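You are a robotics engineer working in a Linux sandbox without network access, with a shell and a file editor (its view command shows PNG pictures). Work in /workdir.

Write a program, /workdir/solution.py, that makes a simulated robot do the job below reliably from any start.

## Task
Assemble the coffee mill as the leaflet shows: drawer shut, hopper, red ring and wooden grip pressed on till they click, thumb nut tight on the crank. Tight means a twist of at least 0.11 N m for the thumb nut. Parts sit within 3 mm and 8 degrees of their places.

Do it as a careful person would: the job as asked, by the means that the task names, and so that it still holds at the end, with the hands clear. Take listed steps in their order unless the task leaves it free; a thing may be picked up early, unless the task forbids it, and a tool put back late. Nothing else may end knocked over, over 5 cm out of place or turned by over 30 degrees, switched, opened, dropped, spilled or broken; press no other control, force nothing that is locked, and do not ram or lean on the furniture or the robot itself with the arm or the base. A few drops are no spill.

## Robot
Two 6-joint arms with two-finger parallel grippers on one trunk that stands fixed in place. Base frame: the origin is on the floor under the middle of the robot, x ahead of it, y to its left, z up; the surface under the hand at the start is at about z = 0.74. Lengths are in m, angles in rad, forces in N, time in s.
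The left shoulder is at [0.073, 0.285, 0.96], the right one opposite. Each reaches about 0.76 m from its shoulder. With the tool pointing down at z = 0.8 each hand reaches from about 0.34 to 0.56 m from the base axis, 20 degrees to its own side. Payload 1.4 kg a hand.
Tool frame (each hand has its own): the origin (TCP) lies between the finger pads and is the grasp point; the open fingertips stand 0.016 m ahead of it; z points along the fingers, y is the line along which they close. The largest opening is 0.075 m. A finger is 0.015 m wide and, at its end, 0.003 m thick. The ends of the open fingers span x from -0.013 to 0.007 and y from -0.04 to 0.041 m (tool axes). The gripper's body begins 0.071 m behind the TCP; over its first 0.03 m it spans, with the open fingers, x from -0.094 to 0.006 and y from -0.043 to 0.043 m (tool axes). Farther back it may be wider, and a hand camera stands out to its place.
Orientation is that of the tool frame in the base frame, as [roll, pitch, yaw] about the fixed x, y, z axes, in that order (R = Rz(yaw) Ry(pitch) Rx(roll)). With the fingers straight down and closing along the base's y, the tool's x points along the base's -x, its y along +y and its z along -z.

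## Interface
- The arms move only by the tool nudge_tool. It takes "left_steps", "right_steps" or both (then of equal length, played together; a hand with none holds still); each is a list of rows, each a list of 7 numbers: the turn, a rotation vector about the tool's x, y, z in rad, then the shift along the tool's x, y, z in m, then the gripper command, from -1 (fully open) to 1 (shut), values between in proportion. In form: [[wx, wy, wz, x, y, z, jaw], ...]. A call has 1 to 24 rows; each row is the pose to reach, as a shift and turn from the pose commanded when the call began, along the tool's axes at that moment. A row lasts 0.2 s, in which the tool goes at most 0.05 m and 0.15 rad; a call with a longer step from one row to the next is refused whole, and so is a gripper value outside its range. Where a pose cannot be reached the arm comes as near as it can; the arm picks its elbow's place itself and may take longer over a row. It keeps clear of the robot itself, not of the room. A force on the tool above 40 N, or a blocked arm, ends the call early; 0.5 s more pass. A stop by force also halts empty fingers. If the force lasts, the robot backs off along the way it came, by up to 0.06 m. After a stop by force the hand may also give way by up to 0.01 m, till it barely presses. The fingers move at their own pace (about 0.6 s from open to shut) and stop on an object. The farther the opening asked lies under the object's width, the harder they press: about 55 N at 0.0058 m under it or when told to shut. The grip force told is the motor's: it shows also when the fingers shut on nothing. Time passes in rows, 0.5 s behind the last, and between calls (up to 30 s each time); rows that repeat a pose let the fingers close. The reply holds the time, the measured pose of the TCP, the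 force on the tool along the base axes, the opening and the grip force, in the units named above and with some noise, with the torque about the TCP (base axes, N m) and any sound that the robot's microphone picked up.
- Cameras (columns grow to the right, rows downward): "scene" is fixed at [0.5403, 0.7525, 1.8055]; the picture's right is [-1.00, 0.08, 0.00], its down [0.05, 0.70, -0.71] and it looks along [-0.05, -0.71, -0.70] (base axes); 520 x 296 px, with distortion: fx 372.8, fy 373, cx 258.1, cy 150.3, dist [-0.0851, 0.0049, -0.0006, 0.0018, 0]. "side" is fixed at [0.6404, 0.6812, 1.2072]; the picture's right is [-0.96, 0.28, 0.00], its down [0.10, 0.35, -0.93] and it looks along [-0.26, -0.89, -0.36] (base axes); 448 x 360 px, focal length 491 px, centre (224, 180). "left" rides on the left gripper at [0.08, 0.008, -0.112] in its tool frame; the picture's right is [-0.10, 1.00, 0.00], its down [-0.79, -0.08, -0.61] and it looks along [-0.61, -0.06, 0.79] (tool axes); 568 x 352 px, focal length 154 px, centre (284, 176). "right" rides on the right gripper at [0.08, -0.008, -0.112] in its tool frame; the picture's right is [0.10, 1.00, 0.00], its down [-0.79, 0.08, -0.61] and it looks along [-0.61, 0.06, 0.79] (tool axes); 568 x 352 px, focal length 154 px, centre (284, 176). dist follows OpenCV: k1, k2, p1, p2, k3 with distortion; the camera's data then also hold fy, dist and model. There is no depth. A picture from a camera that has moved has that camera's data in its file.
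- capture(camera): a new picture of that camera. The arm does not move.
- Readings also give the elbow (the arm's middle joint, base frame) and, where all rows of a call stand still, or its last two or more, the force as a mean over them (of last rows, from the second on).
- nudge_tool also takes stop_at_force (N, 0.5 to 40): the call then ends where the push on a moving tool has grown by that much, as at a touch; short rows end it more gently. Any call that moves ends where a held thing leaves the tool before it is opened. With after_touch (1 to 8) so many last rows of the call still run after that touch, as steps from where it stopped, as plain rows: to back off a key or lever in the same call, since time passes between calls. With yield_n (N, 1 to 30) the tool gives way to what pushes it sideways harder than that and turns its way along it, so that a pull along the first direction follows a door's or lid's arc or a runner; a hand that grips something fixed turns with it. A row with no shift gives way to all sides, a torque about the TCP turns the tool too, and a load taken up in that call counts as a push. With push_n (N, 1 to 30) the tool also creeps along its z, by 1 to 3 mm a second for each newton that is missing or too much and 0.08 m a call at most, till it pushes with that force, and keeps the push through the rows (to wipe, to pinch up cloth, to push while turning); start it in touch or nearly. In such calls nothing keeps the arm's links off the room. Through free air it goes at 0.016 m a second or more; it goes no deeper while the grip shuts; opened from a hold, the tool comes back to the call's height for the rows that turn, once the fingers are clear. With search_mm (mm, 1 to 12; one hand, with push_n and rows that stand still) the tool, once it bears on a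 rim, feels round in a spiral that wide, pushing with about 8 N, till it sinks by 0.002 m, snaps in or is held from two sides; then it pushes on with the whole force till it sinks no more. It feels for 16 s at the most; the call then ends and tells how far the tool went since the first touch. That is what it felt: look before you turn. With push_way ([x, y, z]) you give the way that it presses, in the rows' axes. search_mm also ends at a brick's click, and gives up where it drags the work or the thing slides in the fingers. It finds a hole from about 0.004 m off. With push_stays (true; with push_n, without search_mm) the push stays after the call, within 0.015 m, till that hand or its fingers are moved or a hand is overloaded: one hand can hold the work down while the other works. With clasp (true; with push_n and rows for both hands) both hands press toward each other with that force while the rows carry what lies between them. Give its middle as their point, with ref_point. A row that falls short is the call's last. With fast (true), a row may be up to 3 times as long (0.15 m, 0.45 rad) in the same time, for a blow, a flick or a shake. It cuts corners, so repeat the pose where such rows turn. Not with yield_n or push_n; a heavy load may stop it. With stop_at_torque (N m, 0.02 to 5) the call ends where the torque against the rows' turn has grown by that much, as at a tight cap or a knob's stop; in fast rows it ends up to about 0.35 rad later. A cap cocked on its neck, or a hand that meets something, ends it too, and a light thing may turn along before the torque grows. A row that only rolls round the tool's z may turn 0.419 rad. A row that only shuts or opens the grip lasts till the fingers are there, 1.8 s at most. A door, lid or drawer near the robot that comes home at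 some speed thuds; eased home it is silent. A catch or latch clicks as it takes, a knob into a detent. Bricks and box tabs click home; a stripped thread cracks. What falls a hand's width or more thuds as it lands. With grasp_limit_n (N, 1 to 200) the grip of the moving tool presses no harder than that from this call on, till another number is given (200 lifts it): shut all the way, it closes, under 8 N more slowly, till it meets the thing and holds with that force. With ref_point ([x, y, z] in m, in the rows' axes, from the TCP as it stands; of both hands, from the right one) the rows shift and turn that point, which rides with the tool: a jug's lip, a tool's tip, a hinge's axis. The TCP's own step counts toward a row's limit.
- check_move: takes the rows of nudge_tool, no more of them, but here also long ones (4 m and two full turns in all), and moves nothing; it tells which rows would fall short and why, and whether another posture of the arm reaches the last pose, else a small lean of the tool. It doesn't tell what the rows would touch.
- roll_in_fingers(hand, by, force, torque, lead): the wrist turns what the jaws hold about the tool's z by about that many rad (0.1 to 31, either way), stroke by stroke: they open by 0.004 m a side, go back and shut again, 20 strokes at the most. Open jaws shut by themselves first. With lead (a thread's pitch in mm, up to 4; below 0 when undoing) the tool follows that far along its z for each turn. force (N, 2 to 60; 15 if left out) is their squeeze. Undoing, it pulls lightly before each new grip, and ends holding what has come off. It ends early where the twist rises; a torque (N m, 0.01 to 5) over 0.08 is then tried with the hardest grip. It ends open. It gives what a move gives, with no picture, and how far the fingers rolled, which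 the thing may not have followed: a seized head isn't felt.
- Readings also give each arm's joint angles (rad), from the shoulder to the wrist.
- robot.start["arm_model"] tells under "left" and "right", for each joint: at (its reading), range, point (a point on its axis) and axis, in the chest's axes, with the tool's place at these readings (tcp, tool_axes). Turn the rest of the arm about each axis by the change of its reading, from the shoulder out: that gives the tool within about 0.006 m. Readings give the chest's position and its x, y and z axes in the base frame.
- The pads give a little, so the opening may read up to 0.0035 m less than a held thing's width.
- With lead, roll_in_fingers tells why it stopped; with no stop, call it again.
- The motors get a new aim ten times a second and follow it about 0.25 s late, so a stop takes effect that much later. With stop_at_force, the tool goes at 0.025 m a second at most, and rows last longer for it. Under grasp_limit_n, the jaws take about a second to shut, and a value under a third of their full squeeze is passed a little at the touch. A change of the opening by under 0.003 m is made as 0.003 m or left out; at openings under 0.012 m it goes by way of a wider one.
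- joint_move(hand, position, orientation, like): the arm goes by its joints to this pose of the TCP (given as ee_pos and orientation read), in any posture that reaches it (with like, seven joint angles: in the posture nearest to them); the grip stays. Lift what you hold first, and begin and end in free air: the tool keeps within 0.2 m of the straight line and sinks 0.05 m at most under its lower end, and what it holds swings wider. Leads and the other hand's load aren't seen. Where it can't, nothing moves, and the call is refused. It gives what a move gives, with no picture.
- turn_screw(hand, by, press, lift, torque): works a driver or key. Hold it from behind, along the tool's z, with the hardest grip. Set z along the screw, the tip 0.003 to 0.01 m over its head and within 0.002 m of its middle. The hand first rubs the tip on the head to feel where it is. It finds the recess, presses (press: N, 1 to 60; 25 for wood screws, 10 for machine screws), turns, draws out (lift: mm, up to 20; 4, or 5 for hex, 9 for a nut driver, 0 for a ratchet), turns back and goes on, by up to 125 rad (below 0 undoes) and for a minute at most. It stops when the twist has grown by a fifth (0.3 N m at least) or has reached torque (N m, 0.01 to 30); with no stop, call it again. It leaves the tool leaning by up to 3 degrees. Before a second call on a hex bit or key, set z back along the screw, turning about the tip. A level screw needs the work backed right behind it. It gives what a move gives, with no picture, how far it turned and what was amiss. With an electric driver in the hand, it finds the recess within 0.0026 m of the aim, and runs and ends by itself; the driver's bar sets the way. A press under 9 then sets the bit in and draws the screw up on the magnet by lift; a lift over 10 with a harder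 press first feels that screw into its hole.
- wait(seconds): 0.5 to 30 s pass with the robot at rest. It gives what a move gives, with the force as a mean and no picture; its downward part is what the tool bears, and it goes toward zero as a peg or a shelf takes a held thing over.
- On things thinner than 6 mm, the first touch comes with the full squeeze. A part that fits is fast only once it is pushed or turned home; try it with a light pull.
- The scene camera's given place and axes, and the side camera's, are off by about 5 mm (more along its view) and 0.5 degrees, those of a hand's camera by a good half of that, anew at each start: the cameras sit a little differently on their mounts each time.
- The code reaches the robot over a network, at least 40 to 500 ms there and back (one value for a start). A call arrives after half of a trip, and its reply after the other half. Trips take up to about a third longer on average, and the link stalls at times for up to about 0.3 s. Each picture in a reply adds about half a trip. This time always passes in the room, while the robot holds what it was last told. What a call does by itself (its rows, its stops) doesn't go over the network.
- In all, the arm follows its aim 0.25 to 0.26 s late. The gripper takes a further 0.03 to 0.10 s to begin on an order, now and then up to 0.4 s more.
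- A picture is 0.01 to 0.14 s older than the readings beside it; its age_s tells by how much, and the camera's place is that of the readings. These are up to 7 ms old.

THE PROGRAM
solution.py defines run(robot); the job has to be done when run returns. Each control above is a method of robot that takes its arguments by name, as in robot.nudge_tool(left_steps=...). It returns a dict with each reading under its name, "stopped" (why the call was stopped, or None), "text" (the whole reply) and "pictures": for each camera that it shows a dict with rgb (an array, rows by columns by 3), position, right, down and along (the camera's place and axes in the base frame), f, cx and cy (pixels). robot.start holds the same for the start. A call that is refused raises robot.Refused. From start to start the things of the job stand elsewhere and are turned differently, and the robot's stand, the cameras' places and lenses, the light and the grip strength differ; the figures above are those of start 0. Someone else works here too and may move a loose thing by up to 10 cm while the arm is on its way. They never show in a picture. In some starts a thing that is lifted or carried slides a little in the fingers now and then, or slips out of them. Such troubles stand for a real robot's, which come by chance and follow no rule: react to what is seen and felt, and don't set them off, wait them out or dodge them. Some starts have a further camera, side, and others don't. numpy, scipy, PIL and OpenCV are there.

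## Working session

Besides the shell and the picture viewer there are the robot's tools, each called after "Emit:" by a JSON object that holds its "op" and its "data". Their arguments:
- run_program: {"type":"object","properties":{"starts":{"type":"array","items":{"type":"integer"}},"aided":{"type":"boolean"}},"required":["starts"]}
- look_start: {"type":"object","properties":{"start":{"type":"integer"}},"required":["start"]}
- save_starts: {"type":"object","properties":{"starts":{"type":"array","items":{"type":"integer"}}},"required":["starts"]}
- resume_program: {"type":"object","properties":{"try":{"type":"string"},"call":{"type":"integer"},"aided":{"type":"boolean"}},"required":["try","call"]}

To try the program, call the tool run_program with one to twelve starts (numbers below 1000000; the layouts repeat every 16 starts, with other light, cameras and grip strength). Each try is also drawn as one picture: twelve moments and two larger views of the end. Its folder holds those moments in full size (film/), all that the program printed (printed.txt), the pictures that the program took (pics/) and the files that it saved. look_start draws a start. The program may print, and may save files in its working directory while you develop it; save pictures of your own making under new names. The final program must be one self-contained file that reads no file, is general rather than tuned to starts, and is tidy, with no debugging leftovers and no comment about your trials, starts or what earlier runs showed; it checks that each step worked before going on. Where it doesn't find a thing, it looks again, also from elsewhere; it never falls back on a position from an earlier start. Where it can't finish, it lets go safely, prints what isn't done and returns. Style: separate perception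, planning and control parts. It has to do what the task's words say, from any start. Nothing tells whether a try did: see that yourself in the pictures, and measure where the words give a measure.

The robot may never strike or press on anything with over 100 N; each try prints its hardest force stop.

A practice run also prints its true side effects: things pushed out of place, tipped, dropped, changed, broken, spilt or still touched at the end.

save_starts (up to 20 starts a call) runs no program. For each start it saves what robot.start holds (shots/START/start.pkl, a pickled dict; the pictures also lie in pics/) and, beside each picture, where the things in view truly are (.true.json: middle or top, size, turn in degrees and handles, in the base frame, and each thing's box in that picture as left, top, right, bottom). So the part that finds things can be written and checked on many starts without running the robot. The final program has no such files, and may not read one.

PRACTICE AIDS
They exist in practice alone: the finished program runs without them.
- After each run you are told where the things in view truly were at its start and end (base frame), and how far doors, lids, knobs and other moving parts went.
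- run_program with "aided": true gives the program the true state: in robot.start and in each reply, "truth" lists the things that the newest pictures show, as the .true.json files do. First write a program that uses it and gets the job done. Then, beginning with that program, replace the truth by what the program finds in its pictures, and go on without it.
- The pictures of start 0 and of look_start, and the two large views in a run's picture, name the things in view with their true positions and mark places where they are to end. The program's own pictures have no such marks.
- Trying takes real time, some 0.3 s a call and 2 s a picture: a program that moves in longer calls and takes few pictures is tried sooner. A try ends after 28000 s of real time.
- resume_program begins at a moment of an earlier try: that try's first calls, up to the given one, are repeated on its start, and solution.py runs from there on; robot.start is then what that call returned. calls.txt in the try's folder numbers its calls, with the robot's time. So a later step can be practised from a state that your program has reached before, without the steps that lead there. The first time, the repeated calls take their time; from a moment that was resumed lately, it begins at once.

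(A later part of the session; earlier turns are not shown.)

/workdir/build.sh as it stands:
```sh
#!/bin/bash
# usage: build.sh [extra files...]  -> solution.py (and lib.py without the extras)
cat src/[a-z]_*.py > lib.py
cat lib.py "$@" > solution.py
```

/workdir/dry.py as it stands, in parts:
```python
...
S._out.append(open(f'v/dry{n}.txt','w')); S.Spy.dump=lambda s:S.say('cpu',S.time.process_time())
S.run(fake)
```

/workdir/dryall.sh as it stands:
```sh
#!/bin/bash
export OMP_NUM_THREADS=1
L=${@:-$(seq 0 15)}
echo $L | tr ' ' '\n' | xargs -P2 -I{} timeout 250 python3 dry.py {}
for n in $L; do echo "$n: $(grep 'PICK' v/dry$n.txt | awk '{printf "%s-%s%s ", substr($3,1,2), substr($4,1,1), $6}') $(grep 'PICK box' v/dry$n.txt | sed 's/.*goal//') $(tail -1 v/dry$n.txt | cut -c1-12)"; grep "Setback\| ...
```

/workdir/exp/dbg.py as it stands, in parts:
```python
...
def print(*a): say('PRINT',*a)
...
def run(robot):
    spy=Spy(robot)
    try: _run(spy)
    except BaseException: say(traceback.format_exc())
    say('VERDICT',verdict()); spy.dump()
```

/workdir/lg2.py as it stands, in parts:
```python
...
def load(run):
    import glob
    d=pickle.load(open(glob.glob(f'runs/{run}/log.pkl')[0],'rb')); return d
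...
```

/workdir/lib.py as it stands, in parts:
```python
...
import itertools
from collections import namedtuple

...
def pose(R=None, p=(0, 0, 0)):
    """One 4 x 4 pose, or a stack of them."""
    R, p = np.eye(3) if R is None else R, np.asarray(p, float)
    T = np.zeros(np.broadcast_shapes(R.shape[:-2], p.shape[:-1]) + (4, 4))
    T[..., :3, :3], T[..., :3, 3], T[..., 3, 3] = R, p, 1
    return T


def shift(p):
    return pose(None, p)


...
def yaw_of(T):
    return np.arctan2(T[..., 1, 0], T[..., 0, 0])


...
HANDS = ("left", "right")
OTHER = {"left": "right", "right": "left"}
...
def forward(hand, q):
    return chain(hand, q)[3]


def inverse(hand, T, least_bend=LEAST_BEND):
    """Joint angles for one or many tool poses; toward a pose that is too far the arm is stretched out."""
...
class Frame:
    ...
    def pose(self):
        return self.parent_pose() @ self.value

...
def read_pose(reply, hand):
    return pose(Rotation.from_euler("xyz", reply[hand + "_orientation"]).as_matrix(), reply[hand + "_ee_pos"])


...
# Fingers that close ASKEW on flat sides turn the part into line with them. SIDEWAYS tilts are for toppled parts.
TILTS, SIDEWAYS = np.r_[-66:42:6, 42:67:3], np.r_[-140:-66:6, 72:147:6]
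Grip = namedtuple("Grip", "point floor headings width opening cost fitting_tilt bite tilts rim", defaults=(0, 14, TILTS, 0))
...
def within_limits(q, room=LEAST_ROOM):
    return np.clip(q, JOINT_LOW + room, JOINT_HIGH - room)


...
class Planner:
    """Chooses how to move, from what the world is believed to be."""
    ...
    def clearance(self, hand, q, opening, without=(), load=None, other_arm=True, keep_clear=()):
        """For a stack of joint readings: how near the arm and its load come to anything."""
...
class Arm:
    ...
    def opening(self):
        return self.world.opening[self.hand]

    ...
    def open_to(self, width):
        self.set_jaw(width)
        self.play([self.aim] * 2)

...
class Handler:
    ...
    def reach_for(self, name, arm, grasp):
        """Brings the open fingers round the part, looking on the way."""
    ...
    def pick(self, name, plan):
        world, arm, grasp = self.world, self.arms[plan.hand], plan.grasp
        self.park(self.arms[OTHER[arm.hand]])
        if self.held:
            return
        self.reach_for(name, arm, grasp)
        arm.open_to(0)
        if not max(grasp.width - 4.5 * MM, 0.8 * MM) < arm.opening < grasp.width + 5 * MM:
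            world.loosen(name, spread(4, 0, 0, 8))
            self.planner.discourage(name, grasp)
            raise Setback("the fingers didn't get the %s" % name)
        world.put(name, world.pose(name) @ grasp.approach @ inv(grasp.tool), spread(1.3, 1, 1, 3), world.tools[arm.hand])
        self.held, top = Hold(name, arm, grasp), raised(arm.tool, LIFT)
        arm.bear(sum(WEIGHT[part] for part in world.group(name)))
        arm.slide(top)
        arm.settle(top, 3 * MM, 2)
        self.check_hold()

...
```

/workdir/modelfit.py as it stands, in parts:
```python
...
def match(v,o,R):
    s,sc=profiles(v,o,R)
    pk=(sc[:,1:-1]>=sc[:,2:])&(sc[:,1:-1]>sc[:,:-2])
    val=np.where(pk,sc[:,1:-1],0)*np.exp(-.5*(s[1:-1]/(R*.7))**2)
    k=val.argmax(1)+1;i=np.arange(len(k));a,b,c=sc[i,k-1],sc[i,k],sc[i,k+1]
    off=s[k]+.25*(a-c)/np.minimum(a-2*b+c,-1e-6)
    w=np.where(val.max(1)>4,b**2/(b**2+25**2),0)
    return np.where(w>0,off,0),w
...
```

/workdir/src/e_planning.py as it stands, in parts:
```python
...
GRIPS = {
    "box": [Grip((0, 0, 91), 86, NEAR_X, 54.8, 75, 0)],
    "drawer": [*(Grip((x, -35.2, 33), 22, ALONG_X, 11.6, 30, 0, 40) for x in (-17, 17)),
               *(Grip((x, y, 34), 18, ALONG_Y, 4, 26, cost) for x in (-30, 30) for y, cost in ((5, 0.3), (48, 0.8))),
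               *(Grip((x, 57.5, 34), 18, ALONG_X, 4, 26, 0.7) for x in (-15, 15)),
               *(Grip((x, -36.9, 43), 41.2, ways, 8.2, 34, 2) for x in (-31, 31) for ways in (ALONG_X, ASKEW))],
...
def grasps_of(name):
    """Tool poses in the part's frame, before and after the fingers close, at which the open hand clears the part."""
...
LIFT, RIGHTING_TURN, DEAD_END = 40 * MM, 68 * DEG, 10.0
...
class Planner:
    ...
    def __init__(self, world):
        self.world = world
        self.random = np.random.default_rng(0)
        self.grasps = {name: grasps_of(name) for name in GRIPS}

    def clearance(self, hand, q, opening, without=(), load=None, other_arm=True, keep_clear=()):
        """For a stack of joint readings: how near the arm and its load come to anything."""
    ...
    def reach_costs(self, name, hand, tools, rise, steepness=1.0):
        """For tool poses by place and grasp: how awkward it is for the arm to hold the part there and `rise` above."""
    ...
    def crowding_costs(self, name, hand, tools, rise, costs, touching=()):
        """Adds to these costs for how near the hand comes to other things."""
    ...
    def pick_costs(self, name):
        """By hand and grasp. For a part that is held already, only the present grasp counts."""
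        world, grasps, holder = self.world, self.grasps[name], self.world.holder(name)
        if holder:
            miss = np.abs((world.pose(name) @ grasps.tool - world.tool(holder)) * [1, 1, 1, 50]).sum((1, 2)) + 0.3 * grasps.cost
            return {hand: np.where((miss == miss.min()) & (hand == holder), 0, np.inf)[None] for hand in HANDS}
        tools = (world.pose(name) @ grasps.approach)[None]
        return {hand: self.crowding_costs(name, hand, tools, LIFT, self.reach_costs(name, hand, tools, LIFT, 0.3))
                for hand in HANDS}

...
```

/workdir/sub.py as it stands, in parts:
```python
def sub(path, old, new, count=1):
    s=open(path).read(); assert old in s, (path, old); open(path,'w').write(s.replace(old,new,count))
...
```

```bash
cd /workdir && grep -n "PICK box\|PICK nut\|tighten\|run_down" v/dry2.txt | cut -c1-150; cat hd.py; python3 - <<'E'
from hd import *
sub(E,"np.r_[-66:42:6, 42:67:3]","np.r_[-66:42:6, 42:54:2, 54:67:3]")
E
./build.sh exp/dbg.py; cat > dry3.py <<'E'
import sys,pickle
src=open('dry.py').read().replace("S.run(fake)","")
exec(src)
op=S.Planner.path
def path(s,hand,goal,load=None):
    try: return op(s,hand,goal,load)
    except S.NoWay:
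        q=s.world.links[hand].q
        print(hand,'start',np.round(q,2),S.forward(hand,q)[:3,3].round(3),'goal',np.round(goal,2),S.forward(hand,goal)[:3,3].round(3),s.clearance(hand,np.array([q,goal]),s.world.opening[hand]),S.forward(S.OTHER[hand],s.world.links[S.OTHER[hand]].q)[:3,3],s.world.pose('crank')[:3,3],S.yaw_of(s.world.pose('crank')))
        for T in S.forward(hand,np.array([q,goal])):
            for up in (.03,.06,.1,.15,.22):
                k=S.within_limits(S.inverse(hand,S.shift(up*S.UP)@T),.12); print(up,k.round(2),S.forward(hand,k)[:3,3].round(3),s.clearance(hand,k[None],s.world.opening[hand]))
        raise SystemExit
S.Planner.path=path
np.set_printoptions(precision=3)
S.run(fake)
E
(OMP_NUM_THREADS=1 timeout 250 python3 dry3.py 2 &  ./dryall.sh 4; wait)
```

```text
1: 12 PICK box right cost 0.6 tilt 42 width 55 from [567. -13.] goal [300. -25. 740.] yaw 15
38:161 PICK nut right cost 1.1 tilt -0 width 23 from [400.  24.] goal [300.  -25.  909.5] yaw -180
42:184   run_down right w 4.0 
43:188   tighten right w 4.0 
import sys; sys.path.insert(0,'/workdir')
from sub import *
A,B,C,D,E,F,G,H=['/workdir/src/'+n+'.py' for n in 'a_geometry b_shapes c_tracking d_finding e_planning f_control g_handling h_assembly'.split()]
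right start [ 0.97  0.33  1.48  1.34  1.56 -1.72] [ 0.3   -0.025  0.971] goal [ 1.    1.1   0.82  1.22  1.56 -0.95] [0.346 0.087 0.81 ] [0.028 0.012] [0.356 0.33  1.009] [ 0.3   -0.025  0.899] 1.5088533693912496
0.03 [ 0.97  0.34  1.35  1.42  1.56 -1.72] [ 0.307 -0.015  1.001] [0.03]
0.06 [ 0.97  0.36  1.19  1.42  1.56 -1.72] [0.324 0.01  1.035] [0.03]
0.1 [ 0.97  0.44  0.91  1.42  1.56 -1.72] [0.351 0.048 1.09 ] [0.03]
0.15 [ 0.97  0.54  0.56  1.42  1.56 -1.72] [0.375 0.083 1.158] [0.03]
0.22 [ 0.97  0.46  0.56  1.42  1.56 -1.72] [0.365 0.069 1.194] [0.03]
0.03 [ 1.    1.09  0.73  1.32  1.56 -0.95] [0.346 0.087 0.84 ] [0.006]
0.06 [ 1.    1.11  0.58  1.42  1.56 -0.95] [0.352 0.096 0.869] [0.015]
0.1 [ 1.    1.04  0.56  1.42  1.56 -0.95] [0.356 0.103 0.904] [0.025]
0.15 [ 1.    0.96  0.56  1.42  1.56 -0.95] [0.358 0.105 0.945] [0.03]
0.22 [ 1.    0.85  0.56  1.42  1.56 -0.95] [0.357 0.104 0.998] [0.03]
4: bo-l0.9 dr-l0.3 bu-l0.0 sh-l0.7 ho-r1.8 ho-r0.5 ri-l0.9 cr-r0.3 nu-r4.7 nu-l0.7 gr-r1.4 gr-r0.0   [320.  25. 740.] yaw 180 253 cpu 40.2
```

```bash
cd /workdir && grep -n "42:54:2" src/e_planning.py | cut -c1-80; python3 - <<'E'
from hd import *
sub(A,"from collections import namedtuple","from collections import Counter, namedtuple")
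sub(E,"""        self.grasps = {name: grasps_of(name) for name in GRIPS}
""","""        self.grasps = {name: grasps_of(name) for name in GRIPS}
        self.ways_barred = Counter()
""")
sub(E,"""        return {hand: self.crowding_costs(name, hand, tools, LIFT, self.reach_costs(name, hand, tools, LIFT, 0.3))
                for hand in HANDS}""","""        return {hand: self.crowding_costs(name, hand, tools, LIFT, self.reach_costs(name, hand, tools, LIFT, 0.3))
                + self.ways_barred[name, hand] for hand in HANDS}""")
sub(G,"""        self.reach_for(name, arm, grasp)
        arm.open_to(0)""","""        try:
            self.reach_for(name, arm, grasp)
        except NoWay:
            self.planner.ways_barred[name, arm.hand] += 1
            raise
        arm.open_to(0)""")
E
./build.sh exp/dbg.py; ./dryall.sh 2 10
```

```text
10:TILTS, SIDEWAYS = np.r_[-66:42:6, 42:54:2, 54:67:3], np.r_[-140:-66:6, 72:147
2: bo-r0.6 dr-l1.6 dr-r0.7 bu-l0.0 sh-l0.7 ho-r0.4 ri-l0.0 cr-l0.1 nu-r1.1 gr-r1.0 gr-l1.1 gr-l0.0   [300. -25. 740.] yaw 15 250 cpu 47.0
      1 PRINT Setback in trying to put the grip on: no free path for the right arm
10: bo-r0.4 dr-l0.9 bu-l0.0 sh-l0.1 ho-r0.7 ri-r0.0 cr-r0.2 nu-r0.7 gr-r0.1   [300.   0. 740.] yaw 165 219 cpu 23.0
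```

Emit:
{"op": "run_program", "data": {"starts": [10,2,0,6,4,7], "aided": true}}

```text
start 10: the program ran to its end; ended at 1125 s after 511 calls; force stops 0; side effects: none; picture: runs/021_start10/film.png
truly, at the start (base frame, m): mill box middle [0.56, -0.125, 0.788], turned -154.0 degrees; grounds drawer middle [0.548, 0.047, 0.762], turned -102.0 degrees; ring burr middle [0.454, 0.274, 0.75], turned 26.0 degrees; burr shaft middle [0.571, 0.18, 0.807], turned -56.0 degrees; crank middle [0.321, -0.292, 0.752], turned -64.0 degrees; bean hopper middle [0.367, -0.149, 0.77], turned -149.0 degrees; grind ring middle [0.427, -0.292, 0.747], turned -83.0 degrees; thumb nut middle [0.493, -0.253, 0.749], turned 135.0 degrees; wooden grip middle [0.598, -0.326, 0.758], turned 41.0 degrees; shaft block middle [0.571, 0.18, 0.751], turned -56.0 degrees
truly, at the end (base frame, m): mill box middle [0.301, 0.004, 0.788], turned 165.0 degrees; grounds drawer middle [0.307, 0.024, 0.772], turned 165.0 degrees; ring burr middle [0.301, 0.004, 0.834], turned -15.0 degrees; burr shaft middle [0.3, 0.004, 0.86], turned -33.0 degrees; crank middle [0.267, 0.013, 0.912], turned 165.0 degrees; bean hopper middle [0.301, 0.004, 0.855], turned 165.0 degrees; grind ring middle [0.3, 0.004, 0.893], turned 66.0 degrees; thumb nut middle [0.3, 0.004, 0.919], turned 99.0 degrees; wooden grip middle [0.232, 0.022, 0.928], turned -154.0 degrees; shaft block middle [0.571, 0.18, 0.751], turned -56.0 degrees

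start 2: the program ran to its end; ended at 2071 s after 773 calls; force stops 0; side effects: none; picture: runs/021_start2/film.png
truly, at the start (base frame, m): mill box middle [0.567, -0.013, 0.788], turned -73.0 degrees; grounds drawer middle [0.462, 0.35, 0.762], turned 167.0 degrees; ring burr middle [0.41, 0.167, 0.75], turned -133.0 degrees; burr shaft middle [0.625, 0.359, 0.807], turned -61.0 degrees; crank middle [0.491, 0.127, 0.752], turned 116.0 degrees; bean hopper middle [0.526, -0.308, 0.77], turned 74.0 degrees; grind ring middle [0.516, 0.232, 0.747], turned -57.0 degrees; thumb nut middle [0.4, 0.024, 0.749], turned 174.0 degrees; wooden grip middle [0.348, 0.086, 0.758], turned -23.0 degrees
truly, at the end (base frame, m): mill box middle [0.298, -0.025, 0.788], turned 15.0 degrees; grounds drawer middle [0.304, -0.045, 0.772], turned 15.0 degrees; ring burr middle [0.298, -0.026, 0.834], turned -165.0 degrees; burr shaft middle [0.299, -0.025, 0.86], turned 90.0 degrees; crank middle [0.332, -0.016, 0.911], turned 15.0 degrees; bean hopper middle [0.298, -0.025, 0.855], turned 14.0 degrees; grind ring middle [0.299, -0.025, 0.893], turned 114.0 degrees; thumb nut middle [0.299, -0.025, 0.919], turned -7.0 degrees; wooden grip middle [0.367, -0.007, 0.927], turned -37.0 degrees; shaft block middle [0.623, 0.359, 0.751], turned -61.0 degrees

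start 0: the program ran to its end; ended at 1642 s after 680 calls; force stops 0; side effects: none; picture: runs/021_start0/film.png
truly, at the start (base frame, m): mill box middle [0.486, -0.109, 0.788], turned -149.0 degrees; grounds drawer middle [0.597, -0.206, 0.762], turned -35.0 degrees; ring burr middle [0.668, 0.031, 0.75], turned -127.0 degrees; burr shaft middle [0.693, -0.119, 0.807], turned -164.0 degrees; crank middle [0.291, -0.205, 0.752], turned 149.0 degrees; bean hopper middle [0.396, -0.322, 0.77], turned -96.0 degrees; grind ring middle [0.39, -0.604, 0.747], turned -175.0 degrees; thumb nut middle [0.426, -0.441, 0.749], turned 17.0 degrees; wooden grip middle [0.379, -0.536, 0.758], turned -66.0 degrees; leaflet middle [0.648, -0.492, 0.873], turned -128.0 degrees
truly, at the end (base frame, m): mill box middle [0.301, -0.006, 0.788], turned 161.0 degrees; grounds drawer middle [0.307, 0.014, 0.772], turned 161.0 degrees; ring burr middle [0.301, -0.005, 0.834], turned 161.0 degrees; burr shaft middle [0.301, -0.006, 0.86], turned 142.0 degrees; crank middle [0.268, 0.005, 0.912], turned 162.0 degrees; bean hopper middle [0.301, -0.006, 0.855], turned 161.0 degrees; grind ring middle [0.3, -0.006, 0.893], turned -143.0 degrees; thumb nut middle [0.3, -0.006, 0.919], turned -175.0 degrees; wooden grip middle [0.234, 0.016, 0.928], turned 111.0 degrees; leaflet middle [0.648, -0.492, 0.873], turned -128.0 degrees

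start 6: the program ran to its end; ended at 1495 s after 629 calls; force stops 0; side effects: none; picture: runs/021_start6/film.png
truly, at the start (base frame, m): mill box middle [0.517, -0.078, 0.788], turned -88.0 degrees; grounds drawer middle [0.46, 0.073, 0.762], turned 75.0 degrees; ring burr middle [0.652, 0.258, 0.75], turned -145.0 degrees; burr shaft middle [0.657, 0.11, 0.807], turned -107.0 degrees; crank middle [0.361, -0.063, 0.752], turned -76.0 degrees; bean hopper middle [0.609, -0.22, 0.77], turned 109.0 degrees; grind ring middle [0.323, -0.196, 0.747], turned 166.0 degrees; thumb nut middle [0.483, -0.33, 0.749], turned -76.0 degrees; wooden grip middle [0.563, -0.362, 0.758], turned -155.0 degrees
truly, at the end (base frame, m): mill box middle [0.299, 0.084, 0.788], turned 60.0 degrees; grounds drawer middle [0.317, 0.075, 0.772], turned 60.0 degrees; ring burr middle [0.299, 0.084, 0.834], turned 60.0 degrees; burr shaft middle [0.299, 0.085, 0.86], turned 39.0 degrees; crank middle [0.316, 0.115, 0.912], turned 61.0 degrees; bean hopper middle [0.299, 0.084, 0.855], turned -120.0 degrees; grind ring middle [0.3, 0.085, 0.893], turned 42.0 degrees; thumb nut middle [0.3, 0.085, 0.919], turned 105.0 degrees; wooden grip middle [0.334, 0.146, 0.927], turned 9.0 degrees; shaft block middle [0.654, 0.111, 0.751], turned -107.0 degrees

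start 4: the program ran to its end; ended at 1641 s after 648 calls; force stops 0; side effects: none; picture: runs/021_start4/film.png
truly, at the start (base frame, m): mill box middle [0.53, -0.003, 0.788], turned -88.0 degrees; grounds drawer middle [0.447, 0.186, 0.762], turned 98.0 degrees; ring burr middle [0.46, 0.307, 0.75], turned -115.0 degrees; burr shaft middle [0.614, 0.134, 0.807], turned -106.0 degrees; crank middle [0.44, -0.232, 0.752], turned 106.0 degrees; bean hopper middle [0.577, -0.263, 0.77], turned 98.0 degrees; grind ring middle [0.354, -0.082, 0.747], turned 65.0 degrees; thumb nut middle [0.745, -0.33, 0.749], turned -114.0 degrees; wooden grip middle [0.417, 0.023, 0.758], turned 68.0 degrees; shaft block middle [0.614, 0.134, 0.751], turned -106.0 degrees
truly, at the end (base frame, m): mill box middle [0.302, 0.028, 0.788], turned 148.0 degrees; grounds drawer middle [0.313, 0.046, 0.772], turned 148.0 degrees; ring burr middle [0.303, 0.027, 0.834], turned 147.0 degrees; burr shaft middle [0.302, 0.028, 0.86], turned 133.0 degrees; crank middle [0.272, 0.047, 0.911], turned 148.0 degrees; bean hopper middle [0.302, 0.028, 0.855], turned 148.0 degrees; grind ring middle [0.302, 0.028, 0.893], turned -22.0 degrees; thumb nut middle [0.301, 0.028, 0.919], turned 52.0 degrees; wooden grip middle [0.242, 0.066, 0.927], turned -87.0 degrees; shaft block middle [0.61, 0.136, 0.751], turned -106.0 degrees

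start 7: the program ran to its end; ended at 1557 s after 696 calls; force stops 0; side effects: none; picture: runs/021_start7/film.png
truly, at the start (base frame, m): mill box middle [0.494, -0.118, 0.788], turned 152.0 degrees; grounds drawer middle [0.769, -0.125, 0.762], turned -127.0 degrees; ring burr middle [0.665, -0.245, 0.75], turned 32.0 degrees; burr shaft middle [0.669, -0.043, 0.807], turned -124.0 degrees; crank middle [0.547, -0.311, 0.752], turned -71.0 degrees; bean hopper middle [0.338, -0.38, 0.77], turned 135.0 degrees; grind ring middle [0.45, -0.273, 0.747], turned 33.0 degrees; thumb nut middle [0.464, -0.548, 0.749], turned -58.0 degrees; wooden grip middle [0.56, -0.416, 0.758], turned -158.0 degrees
truly, at the end (base frame, m): mill box middle [0.326, -0.025, 0.788], turned 135.0 degrees; grounds drawer middle [0.341, -0.011, 0.772], turned 135.0 degrees; ring burr middle [0.327, -0.025, 0.834], turned 135.0 degrees; burr shaft middle [0.326, -0.025, 0.86], turned 27.0 degrees; crank middle [0.301, -0.001, 0.912], turned 135.0 degrees; bean hopper middle [0.326, -0.025, 0.855], turned 134.0 degrees; grind ring middle [0.326, -0.025, 0.893], turned -158.0 degrees; thumb nut middle [0.325, -0.025, 0.919], turned -6.0 degrees; wooden grip middle [0.276, 0.025, 0.928], turned -40.0 degrees
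```

```bash
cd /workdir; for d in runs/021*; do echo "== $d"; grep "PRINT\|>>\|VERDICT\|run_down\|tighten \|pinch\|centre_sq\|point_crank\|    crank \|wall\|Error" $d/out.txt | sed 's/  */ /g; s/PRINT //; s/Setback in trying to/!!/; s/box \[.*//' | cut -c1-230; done
```

```text
== runs/021_start0
 43 >> stopped in row 14 (right hand): the held thing left the tool; the commanded pose is now the measured one
 43 !! stand the box ready: stopped in row 14 (right hand): the held thing left the tool; the commanded pose is now the measured one
104 !! shut the drawer: the drawer isn't where it was
307 >> heard: snap
345 >> heard: snap
463 >> stopped in row 14 (right hand): the held thing left the tool; the commanded pose is now the measured one
463 !! tighten the nut: stopped in row 14 (right hand): the held thing left the tool; the commanded pose is now the measured one
534 !! tighten the nut: the nut doesn't come to a seat
568 run_down right w 4.0 nutz 170 c 86 s-c -17 n-s 43 tilt 0 
575 tighten right w 4.0 nutz 170 c 79 s-c -20 n-s 43 tilt 0 
577 crank 79.1 nutz 170 c 79 s-c -20 n-s 43 tilt 0 
627 >> heard: snap
627 pinch right w 46.9 nutz 169 c 80 s-c -20 n-s 43 tilt 1 
645 centre_square right w 46.9 nutz 169 c 80 s-c -20 n-s 43 tilt 1 
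656 crank 79.4 nutz 170 c 80 s-c -20 n-s 42 tilt 1 
663 crank -90.1 nutz 170 c -90 s-c -20 n-s 43 tilt 1 
671 crank 167.9 nutz 170 c 168 s-c -20 n-s 43 tilt 0 
677 crank 161.5 nutz 170 c 162 s-c -20 n-s 43 tilt 1 
678 point_crank right w 74.6 nutz 170 c 162 s-c -20 n-s 43 tilt 1 
680 The mill is assembled.
680 VERDICT dr 1,-21,10/0/0 bu 0,-1,84/0/0 sh 0,0,58/-19/1 ho 0,0,84/0/0 ri 1,0,146/0/1 cr 35,0,159/1/1 nu 1,0,170/0/1 gr 71,1,169/0/1
680 wall 2243 cpu 87
== runs/021_start10
221 >> heard: snap
261 >> heard: snap
372 run_down right w 3.0 nutz 170 c 56 s-c -15 n-s -127 tilt 0 
399 tighten right w 3.0 nutz 170 c 55 s-c -23 n-s 132 tilt 0 
401 crank 54.2 nutz 170 c 55 s-c -23 n-s 132 tilt 0 
403 !! put the grip on: no free path for the left arm
457 >> heard: snap
457 pinch right w 46.9 nutz 169 c 56 s-c -21 n-s 132 tilt 0 
474 centre_square right w 46.9 nutz 169 c 57 s-c -19 n-s 132 tilt 0 
487 crank 56.2 nutz 170 c 57 s-c -19 n-s 132 tilt 0 
494 crank -114.4 nutz 170 c -114 s-c -18 n-s 131 tilt 0 
502 crank 172.0 nutz 170 c 172 s-c -18 n-s 131 tilt 1 
508 crank 164.8 nutz 170 c 165 s-c -18 n-s 132 tilt 0 
509 point_crank right w 74.9 nutz 170 c 165 s-c -18 n-s 132 tilt 0 
511 The mill is assembled.
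511 VERDICT dr -1,-21,10/0/0 bu 0,0,84/0/0 sh 1,0,58/-18/0 ho 0,0,84/0/0 ri 1,0,146/0/0 cr 35,0,159/0/0 nu 1,0,170/0/0 gr 71,0,170/0/0
511 wall 1570 cpu 85
== runs/021_start2
159 !! fit the burr: the burr doesn't go home
293 >> heard: snap
344 >> heard: snap
471 >> stopped in row 12 (right hand): the held thing left the tool; the commanded pose is now the measured one
471 !! tighten the nut: stopped in row 12 (right hand): the held thing left the tool; the commanded pose is now the measured one
512 >> stopped in row 12 (right hand): the held thing left the tool; the commanded pose is now the measured one
512 !! tighten the nut: stopped in row 12 (right hand): the held thing left the tool; the commanded pose is now the measured one
586 !! tighten the nut: the nut doesn't come to a seat
629 run_down right w 3.8 nutz 170 c 84 s-c -14 n-s -53 tilt 1 
644 tighten right w 3.8 nutz 170 c 82 s-c -15 n-s -97 tilt 0 
646 crank 82.1 nutz 170 c 82 s-c -15 n-s -97 tilt 0 
730 >> heard: snap
730 pinch right w 46.7 nutz 169 c 83 s-c -15 n-s -97 tilt 0 
746 centre_square right w 46.6 nutz 169 c 83 s-c -12 n-s -101 tilt 0 
758 crank 83.3 nutz 170 c 83 s-c -15 n-s -97 tilt 1 
763 crank 20.8 nutz 170 c 21 s-c -16 n-s -97 tilt 1 
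770 crank 15.2 nutz 170 c 15 s-c -15 n-s -97 tilt 1 
771 point_crank right w 74.6 nutz 170 c 15 s-c -15 n-s -97 tilt 1 
773 The mill is assembled.
773 VERDICT dr 1,-21,10/0/0 bu -0,-1,84/0/0 sh 1,-0,58/-15/1 ho 0,0,84/-1/0 ri 1,-0,146/0/1 cr 35,-0,159/0/1 nu 1,-0,170/0/1 gr 71,-0,169/0/1
773 wall 2895 cpu 112
== runs/021_start4
 33 !! stand the box ready: the box isn't where it was
261 >> heard: snap
300 >> heard: snap
448 run_down right w 4.8 nutz 170 c 55 s-c -12 n-s 172 tilt 0 
506 tighten right w 4.8 nutz 170 c 53 s-c -16 n-s -83 tilt 0 
508 crank 52.9 nutz 170 c 53 s-c -16 n-s -83 tilt 0 
592 >> heard: snap
592 pinch right w 47.0 nutz 169 c 55 s-c -15 n-s -83 tilt 0 
611 centre_square right w 47.0 nutz 169 c 56 s-c -14 n-s -83 tilt 0 
623 crank 55.7 nutz 170 c 56 s-c -16 n-s -81 tilt 1 
631 crank -114.3 nutz 170 c -114 s-c -15 n-s -81 tilt 0 
639 crank 153.9 nutz 170 c 154 s-c -15 n-s -81 tilt 1 
645 crank 147.6 nutz 170 c 148 s-c -15 n-s -81 tilt 1 
646 point_crank right w 75.1 nutz 170 c 148 s-c -15 n-s -81 tilt 1 
648 The mill is assembled.
648 VERDICT dr 0,-21,10/0/0 bu -1,0,84/-1/0 sh 0,0,58/-15/1 ho 0,0,84/0/0 ri 0,0,146/0/1 cr 36,-0,159/0/1 nu 1,1,170/0/1 gr 71,-0,169/0/1
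648 wall 2305 cpu 110
== runs/021_start6
241 >> heard: snap
282 >> heard: snap
426 !! tighten the nut: the nut doesn't come to a seat
481 run_down left w 4.0 nutz 169 c -43 s-c -13 n-s 81 tilt 1 
521 tighten left w 4.0 nutz 169 c -48 s-c -38 n-s 65 tilt 1 
523 crank -47.9 nutz 169 c -48 s-c -38 n-s 65 tilt 1 
581 >> heard: snap
581 pinch left w 46.8 nutz 169 c -50 s-c -35 n-s 65 tilt 1 
598 centre_square left w 47.0 nutz 169 c -50 s-c -21 n-s 65 tilt 1 
608 crank -49.9 nutz 170 c -50 s-c -21 n-s 65 tilt 1 
614 crank 141.3 nutz 170 c 141 s-c -21 n-s 65 tilt 1 
621 crank 66.2 nutz 170 c 66 s-c -21 n-s 65 tilt 0 
627 crank 61.0 nutz 170 c 61 s-c -22 n-s 66 tilt 1 
628 point_crank left w 75.0 nutz 170 c 61 s-c -22 n-s 66 tilt 1 
629 The mill is assembled.
629 VERDICT dr 1,-20,10/0/0 bu 0,0,84/0/0 sh 1,1,58/-21/1 ho 0,0,84/0/0 ri 1,-0,146/0/1 cr 35,1,159/1/1 nu 1,-0,170/0/1 gr 71,1,169/0/1
629 wall 2370 cpu 100
== runs/021_start7
 61 !! shut the drawer: the fingers didn't get the drawer
 70 !! shut the drawer: the drawer isn't where it was
152 !! fit the burr: the burr isn't where it was
325 >> heard: snap
376 >> heard: snap
395 >> stopped in row 5 (right hand): the held thing left the tool; the commanded pose is now the measured one
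395 !! fit the crank: stopped in row 5 (right hand): the held thing left the tool; the commanded pose is now the measured one
521 run_down right w 4.3 nutz 170 c 82 s-c -13 n-s 155 tilt 0 
575 tighten right w 4.3 nutz 170 c 80 s-c -25 n-s -33 tilt 0 
577 crank 79.8 nutz 170 c 80 s-c -25 n-s -33 tilt 0 
637 >> heard: snap
637 pinch right w 47.0 nutz 169 c 82 s-c -22 n-s -33 tilt 0 
654 centre_square right w 47.0 nutz 169 c 82 s-c -18 n-s -33 tilt 0 
669 crank 82.2 nutz 170 c 82 s-c -18 n-s -34 tilt 0 
677 crank -88.4 nutz 170 c -88 s-c -18 n-s -34 tilt 1 
686 crank 141.6 nutz 170 c 142 s-c -18 n-s -34 tilt 0 
693 crank 135.5 nutz 170 c 135 s-c -18 n-s -33 tilt 0 
694 point_crank right w 74.9 nutz 170 c 135 s-c -18 n-s -33 tilt 0 
696 The mill is assembled.
696 VERDICT dr -1,-21,10/0/0 bu -1,-1,84/0/0 sh 0,0,58/-18/0 ho 0,0,84/-1/0 ri 0,0,146/0/0 cr 35,1,159/0/0 nu 1,1,170/0/0 gr 71,-0,169/0/0
696 wall 2140 cpu 97
```

```bash
cd /workdir && cat > t11.py <<'E'
import pickle,sys,numpy as np
import lib as S
N={'burr shaft':'s','grind ring':'r','crank':'c','thumb nut':'n','mill box':'b'}
def show(run,a,b,step=1):
    d=pickle.load(open(f'runs/{run}/log.pkl','rb'))
    for i in range(a,b,step):
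        e=d['log'][i]; r=e['reply']
        if 'left_ee_pos' not in r: continue
        h='left' if 'left_steps' in e['args'] else 'right'
        T=S.read_pose(r,h); t={N[x['name']]:x for x in r.get('truth',[]) if x['name'] in N}
        print(i,h[0],'hand %.1f'%np.degrees(np.arctan2(T[1,1],T[0,1])),'w %.1f f %.0f'%(r[h+'_grip_width']*1e3,r[h+'_grip_force']),'Mz %.2f'%r[h+'_wrist_torque'][2],' '.join('%s %.0f'%(k,v['yaw']) for k,v in t.items()),'o',(np.array(r[S.OTHER[h]+'_ee_pos'][:2])*1e3).round(1))
if __name__=='__main__': show(sys.argv[1],*map(int,sys.argv[2:]))
E
python3 t11.py 021_start10 462 476; python3 t11.py 021_start6 586 600; python3 t11.py 021_start2 736 748
```

```text
462 r hand 135.8 w 46.2 f 0 Mz -0.01 b 165 s -144 c 56 r -64 n -12 o [330.   63.7]
463 r hand 135.9 w 46.2 f 0 Mz 0.00 b 165 s -143 c 56 r -64 n -11 o [330.   63.7]
464 r hand 135.9 w 28.7 f 57 Mz 0.03 b 165 s -143 c 56 r -64 n -11 o [330.   63.7]
465 r hand 138.7 w 28.7 f 57 Mz -0.05 b 165 s -143 c 56 r -61 n -11 o [330.   63.7]
466 r hand 141.5 w 28.7 f 57 Mz -0.07 b 165 s -143 c 56 r -58 n -11 o [330.   63.7]
467 r hand 144.4 w 28.7 f 57 Mz -0.10 b 165 s -143 c 56 r -55 n -11 o [330.   63.7]
468 r hand 147.5 w 28.7 f 57 Mz -0.09 b 165 s -143 c 56 r -52 n -11 o [329.9  63.7]
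469 r hand 150.4 w 28.7 f 57 Mz -0.08 b 165 s -143 c 57 r -50 n -11 o [329.8  63.7]
470 r hand 153.4 w 28.7 f 57 Mz -0.06 b 165 s -142 c 57 r -47 n -11 o [329.8  63.7]
471 r hand 156.1 w 28.7 f 57 Mz -0.04 b 165 s -142 c 57 r -44 n -10 o [329.7  63.7]
472 r hand 156.7 w 45.5 f 0 Mz -0.04 b 165 s -142 c 57 r -43 n -10 o [329.7  63.7]
473 r hand 156.8 w 45.5 f 0 Mz 0.02 b 165 s -142 c 57 r -43 n -10 o [329.7  63.7]
474 l hand 94.8 w 74.9 f 0 Mz 0.00 b 165 s -142 c 57 r -43 n -10 o [290.1   5.1]
475 l hand 93.5 w 74.9 f 0 Mz 0.00 b 165 s -142 c 57 r -43 n -10 o [290.2   5.1]
586 l hand 32.1 w 46.0 f 0 Mz 0.00 b 60 s -82 c -50 r -91 n -17 o [339.4  34.8]
587 l hand 32.1 w 46.0 f 0 Mz 0.00 b 60 s -81 c -50 r -89 n -16 o [339.3  34.8]
588 l hand 32.2 w 28.6 f 58 Mz 0.03 b 60 s -80 c -50 r -89 n -15 o [339.3  34.8]
589 l hand 34.4 w 28.6 f 58 Mz -0.05 b 60 s -80 c -50 r -87 n -15 o [339.3  34.8]
590 l hand 37.1 w 28.6 f 58 Mz -0.02 b 60 s -78 c -50 r -84 n -13 o [339.3  34.8]
591 l hand 40.4 w 28.6 f 58 Mz -0.05 b 60 s -77 c -50 r -81 n -12 o [339.3  34.9]
592 l hand 43.3 w 28.6 f 57 Mz -0.06 b 60 s -75 c -50 r -78 n -10 o [339.4  34.9]
593 l hand 46.4 w 28.6 f 58 Mz -0.05 b 60 s -73 c -50 r -75 n -8 o [339.4  34.9]
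594 l hand 49.4 w 28.6 f 58 Mz -0.07 b 60 s -72 c -50 r -72 n -7 o [339.4  34.9]
595 l hand 52.5 w 28.6 f 58 Mz -0.06 b 60 s -72 c -50 r -69 n -7 o [339.4  34.9]
596 l hand 52.6 w 45.5 f 0 Mz -0.04 b 60 s -72 c -50 r -69 n -7 o [339.3  34.9]
597 l hand 52.6 w 45.5 f 0 Mz 0.00 b 60 s -71 c -50 r -68 n -6 o [339.3  34.9]
598 r hand 104.1 w 75.0 f 0 Mz 0.00 b 60 s -71 c -50 r -69 n -6 o [293.4  76.2]
599 r hand 103.3 w 75.0 f 0 Mz -0.02 b 60 s -71 c -50 r -69 n -6 o [293.5  76.1]
736 r hand 165.5 w 27.2 f 54 Mz 0.00 b 15 s 158 c 82 r 166 n 60 o [311.4  40.3]
737 r hand 168.1 w 27.2 f 54 Mz -0.01 b 15 s 158 c 82 r 169 n 60 o [311.4  40.3]
738 r hand 170.6 w 27.2 f 54 Mz -0.08 b 15 s 159 c 82 r 171 n 60 o [311.4  40.3]
739 r hand 173.6 w 27.2 f 54 Mz -0.02 b 15 s 159 c 82 r 174 n 60 o [311.4  40.2]
740 r hand 176.3 w 27.2 f 54 Mz -0.06 b 15 s 160 c 83 r 177 n 60 o [311.4  40.2]
741 r hand 179.5 w 27.2 f 55 Mz -0.07 b 15 s 160 c 83 r 180 n 60 o [311.4  40.2]
742 r hand -177.4 w 27.2 f 54 Mz -0.11 b 15 s 161 c 83 r -177 n 60 o [311.4  40.2]
743 r hand -174.4 w 27.2 f 54 Mz -0.14 b 15 s 161 c 83 r -174 n 60 o [311.3  40.3]
744 r hand -174.1 w 46.2 f 0 Mz -0.02 b 15 s 161 c 83 r -174 n 60 o [311.3  40.2]
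745 r hand -174.2 w 46.2 f 0 Mz 0.02 b 15 s 161 c 83 r -174 n 60 o [311.4  40.2]
746 l hand 99.3 w 74.6 f 0 Mz -0.02 b 15 s 158 c 83 r -178 n 61 o [301.6 -33.2]
747 l hand 99.5 w 74.6 f 0 Mz 0.06 b 15 s 158 c 83 r -178 n 61 o [301.6 -33.1]
```

```bash
cd /workdir; cat > t12.py <<'E'
import sys,re
for run in sys.argv[1:]:
    o=[]
    for l in open(f'runs/{run}/out.txt'):
        m=re.match(r'\s*(\d+)\s+twist (\S+) Mz (\S+) nutz (\S+) c (\S+) s-c (\S+) n-s (\S+)',l)
        if m: o.append('%d/%d z%s c%s %s %s'%(float(m[2])*100,float(m[3])*100,m[4][1:],m[5],m[6],m[7]))
        elif 'run_down' in l or 'come to a seat' in l: o.append('\n['+l.split()[0]+' '+l.split()[1]+']')
    print('==',run); print(' | '.join(o))
E
python3 t12.py 021_start6 021_start0 021_start2
```

```text
== 021_start6
0/2 z74 c-40 -3 -37 | 0/5 z73 c-41 -2 115 | 0/4 z73 c-41 -2 -92 | 0/2 z73 c-41 -2 61 | 0/6 z72 c-40 -3 -147 | 0/5 z72 c-40 -4 6 | 1/6 z71 c-40 -5 159 | 1/4 z71 c-40 -8 -47 | 1/4 z70 c-40 -11 107 | 2/23 z70 c-41 -13 -85 | 3/13 z70 c-41 -13 -112 | 4/7 z70 c-41 -16 130 | 4/10 z69 c-42 -15 116 | 4/15 z69 c-42 -15 106 | 4/18 z69 c-42 -15 104 | 4/18 z69 c-42 -15 103 | 4/19 z69 c-42 -15 101 | 5/16 z70 c-42 -16 99 | 5/14 z69 c-42 -15 96 | 5/14 z69 c-42 -15 95 | 
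[426 PRINT] | 3/5 z69 c-41 -13 93 | 3/11 z69 c-41 -13 91 | 4/14 z69 c-42 -12 91 | 4/13 z69 c-42 -13 89 | 4/13 z69 c-42 -13 89 | 5/12 z69 c-42 -13 87 | 5/9 z69 c-42 -13 87 | 5/14 z69 c-42 -13 86 | 6/16 z69 c-43 -13 85 | 6/10 z69 c-43 -13 84 | 6/8 z69 c-43 -13 83 | 6/7 z69 c-43 -13 82 | 7/6 z69 c-43 -13 82 | 7/6 z69 c-43 -13 80 | 
[481 run_down] | 7/22 z69 c-43 -13 76 | 8/23 z69 c-43 -13 71 | 8/22 z69 c-44 -13 66 | 11/27 z69 c-46 -14 65 | 14/41 z69 c-47 -17 65 | 19/45 z69 c-49 -19 65 | 19/41 z69 c-49 -21 65 | 19/33 z69 c-50 -20 65 | 19/21 z69 c-50 -21 65 | 19/18 z69 c-49 -22 65 | 19/28 z69 c-49 -22 65 | 19/28 z69 c-49 -22 65 | 19/38 z69 c-49 -23 65 | 20/45 z69 c-50 -23 65 | 21/49 z69 c-50 -25 65 | 21/37 z69 c-50 -26 65 | 21/27 z69 c-50 -27 65 | 21/14 z69 c-50 -26 65 | 21/26 z69 c-50 -26 65 | 21/30 z69 c-50 -26 65 | 21/32 z69 c-50 -27 65 | 21/43 z69 c-50 -28 65 | 21/49 z69 c-51 -29 65 | 22/38 z69 c-51 -30 65 | 22/36 z69 c-51 -31 65 | 22/13 z69 c-51 -31 65 | 22/21 z69 c-51 -31 65 | 22/28 z69 c-51 -31 65 | 22/31 z69 c-51 -31 65 | 22/42 z69 c-51 -32 65 | 22/41 z69 c-51 -34 65 | 23/42 z69 c-52 -36 65 | 24/41 z69 c-52 -38 65 | 24/28 z69 c-52 -39 65 | 20/35 z69 c-50 -38 65
== 021_start0
-2/5 z74 c90 -2 -150 | -2/4 z73 c90 -2 2 | -2/6 z73 c90 -2 154 | -2/4 z72 c89 -2 -52 | -2/3 z72 c90 -3 100 | -2/5 z71 c90 -5 -105 | -2/3 z71 c90 -7 48 | -2/4 z70 c90 -10 -158 | -2/3 z70 c90 -13 -4 | 2/22 z70 c87 -13 -127 | 3/15 z70 c86 -13 157 | 3/16 z70 c86 -15 91 | 4/18 z69 c86 -15 69 | 5/15 z69 c85 -15 67 | 6/19 z69 c85 -16 61 | 5/19 z69 c85 -15 59 | -13/4 z70 c-175 -13 58 | -12/5 z70 c-24 -13 58 | -12/3 z70 c126 -13 59 | -12/3 z70 c-83 -14 59 | -12/5 z70 c68 -14 59 | -12/6 z70 c-142 -13 58 | -12/4 z70 c9 -14 59 | -12/3 z70 c160 -13 58 | -12/5 z70 c-50 -13 58 | -12/5 z70 c100 -13 59 | -12/-1 z70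 c-109 -13 58 | -13/6 z70 c42 -13 58 | -13/7 z70 c-168 -13 59 | -13/4 z70 c-17 -13 59 | -13/4 z70 c134 -13 58 | -13/3 z70 c-76 -13 59 | -13/6 z70 c75 -13 58 | -13/1 z70 c-135 -13 58 | -13/3 z70 c15 -13 59 | -13/4 z70 c166 -13 58 | 
[534 PRINT] | 6/11 z69 c84 -16 43 | 7/17 z69 c84 -17 43 | 
[568 run_down] | 10/26 z69 c82 -17 43 | 16/33 z69 c79 -18 43 | 18/40 z69 c78 -21 43 | 22/41 z70 c74 -21 43
== 021_start2
-2/6 z73 c89 -2 -83 | -2/5 z73 c89 -2 71 | -2/7 z73 c89 -2 -136 | -2/6 z72 c89 -3 17 | -2/3 z72 c89 -4 171 | -2/7 z71 c89 -6 -35 | -2/5 z71 c89 -8 120 | -2/3 z70 c89 -11 -85 | -1/10 z70 c89 -14 79 | 1/7 z70 c87 -13 40 | 3/17 z70 c86 -13 21 | 3/11 z70 c85 -13 2 | 3/18 z70 c85 -13 -17 | 3/19 z70 c85 -14 -23 | 5/20 z70 c84 -13 -24 | 4/15 z70 c85 -14 -26 | 6/14 z70 c83 -13 -27 | 6/18 z70 c83 -14 -27 | 6/15 z70 c83 -14 -27 | 6/17 z70 c83 -14 -28 | -6/7 z70 c-114 -12 -29 | -7/6 z70 c37 -12 -29 | -8/6 z70 c-172 -12 -29 | -8/5 z70 c-20 -13 -28 | -9/4 z70 c130 -12 -29 | -9/5 z70 c-75 -13 -28 | -9/4 z70 c76 -12 -29 | -9/5 z70 c-134 -12 -29 | -10/2 z70 c17 -12 -29 | -10/6 z70 c168 -12 -29 | -10/5 z70 c-41 -12 -29 | -10/4 z70 c110 -12 -29 | -11/3 z70 c-99 -12 -29 | -11/3 z70 c52 -12 -29 | -11/0 z70 c-157 -13 -28 | -11/2 z70 c-6 -13 -28 | -11/5 z70 c145 -13 -28 | -12/4 z70 c-64 -13 -28 | -12/6 z70 c86 -12 -29 | -12/6 z70 c-122 -12 -29 | 
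[586 PRINT] | 4/12 z70 c85 -13 -55 | 6/13 z69 c84 -13 -55 | 6/8 z69 c84 -13 -55 | 6/11 z69 c83 -13 -54 | 6/12 z69 c83 -13 -54 | 6/8 z69 c83 -14 -53 | 6/10 z70 c83 -14 -53 | 7/11 z69 c83 -14 -54 | 
[629 run_down] | 8/9 z70 c83 -15 -56 | 8/8 z70 c82 -14 -62 | 8/19 z69 c82 -14 -68 | 8/7 z69 c82 -14 -73 | 8/15 z69 c82 -14 -79 | 8/13 z69 c82 -14 -85 | 9/14 z69 c82 -14 -91 | 9/12 z69 c82 -14 -97 | 12/28 z69 c80 -14 -99 | 15/36 z69 c78 -13 -99 | 18/40 z69 c77 -14 -99 | 22/49 z69 c75 -14 -99
```

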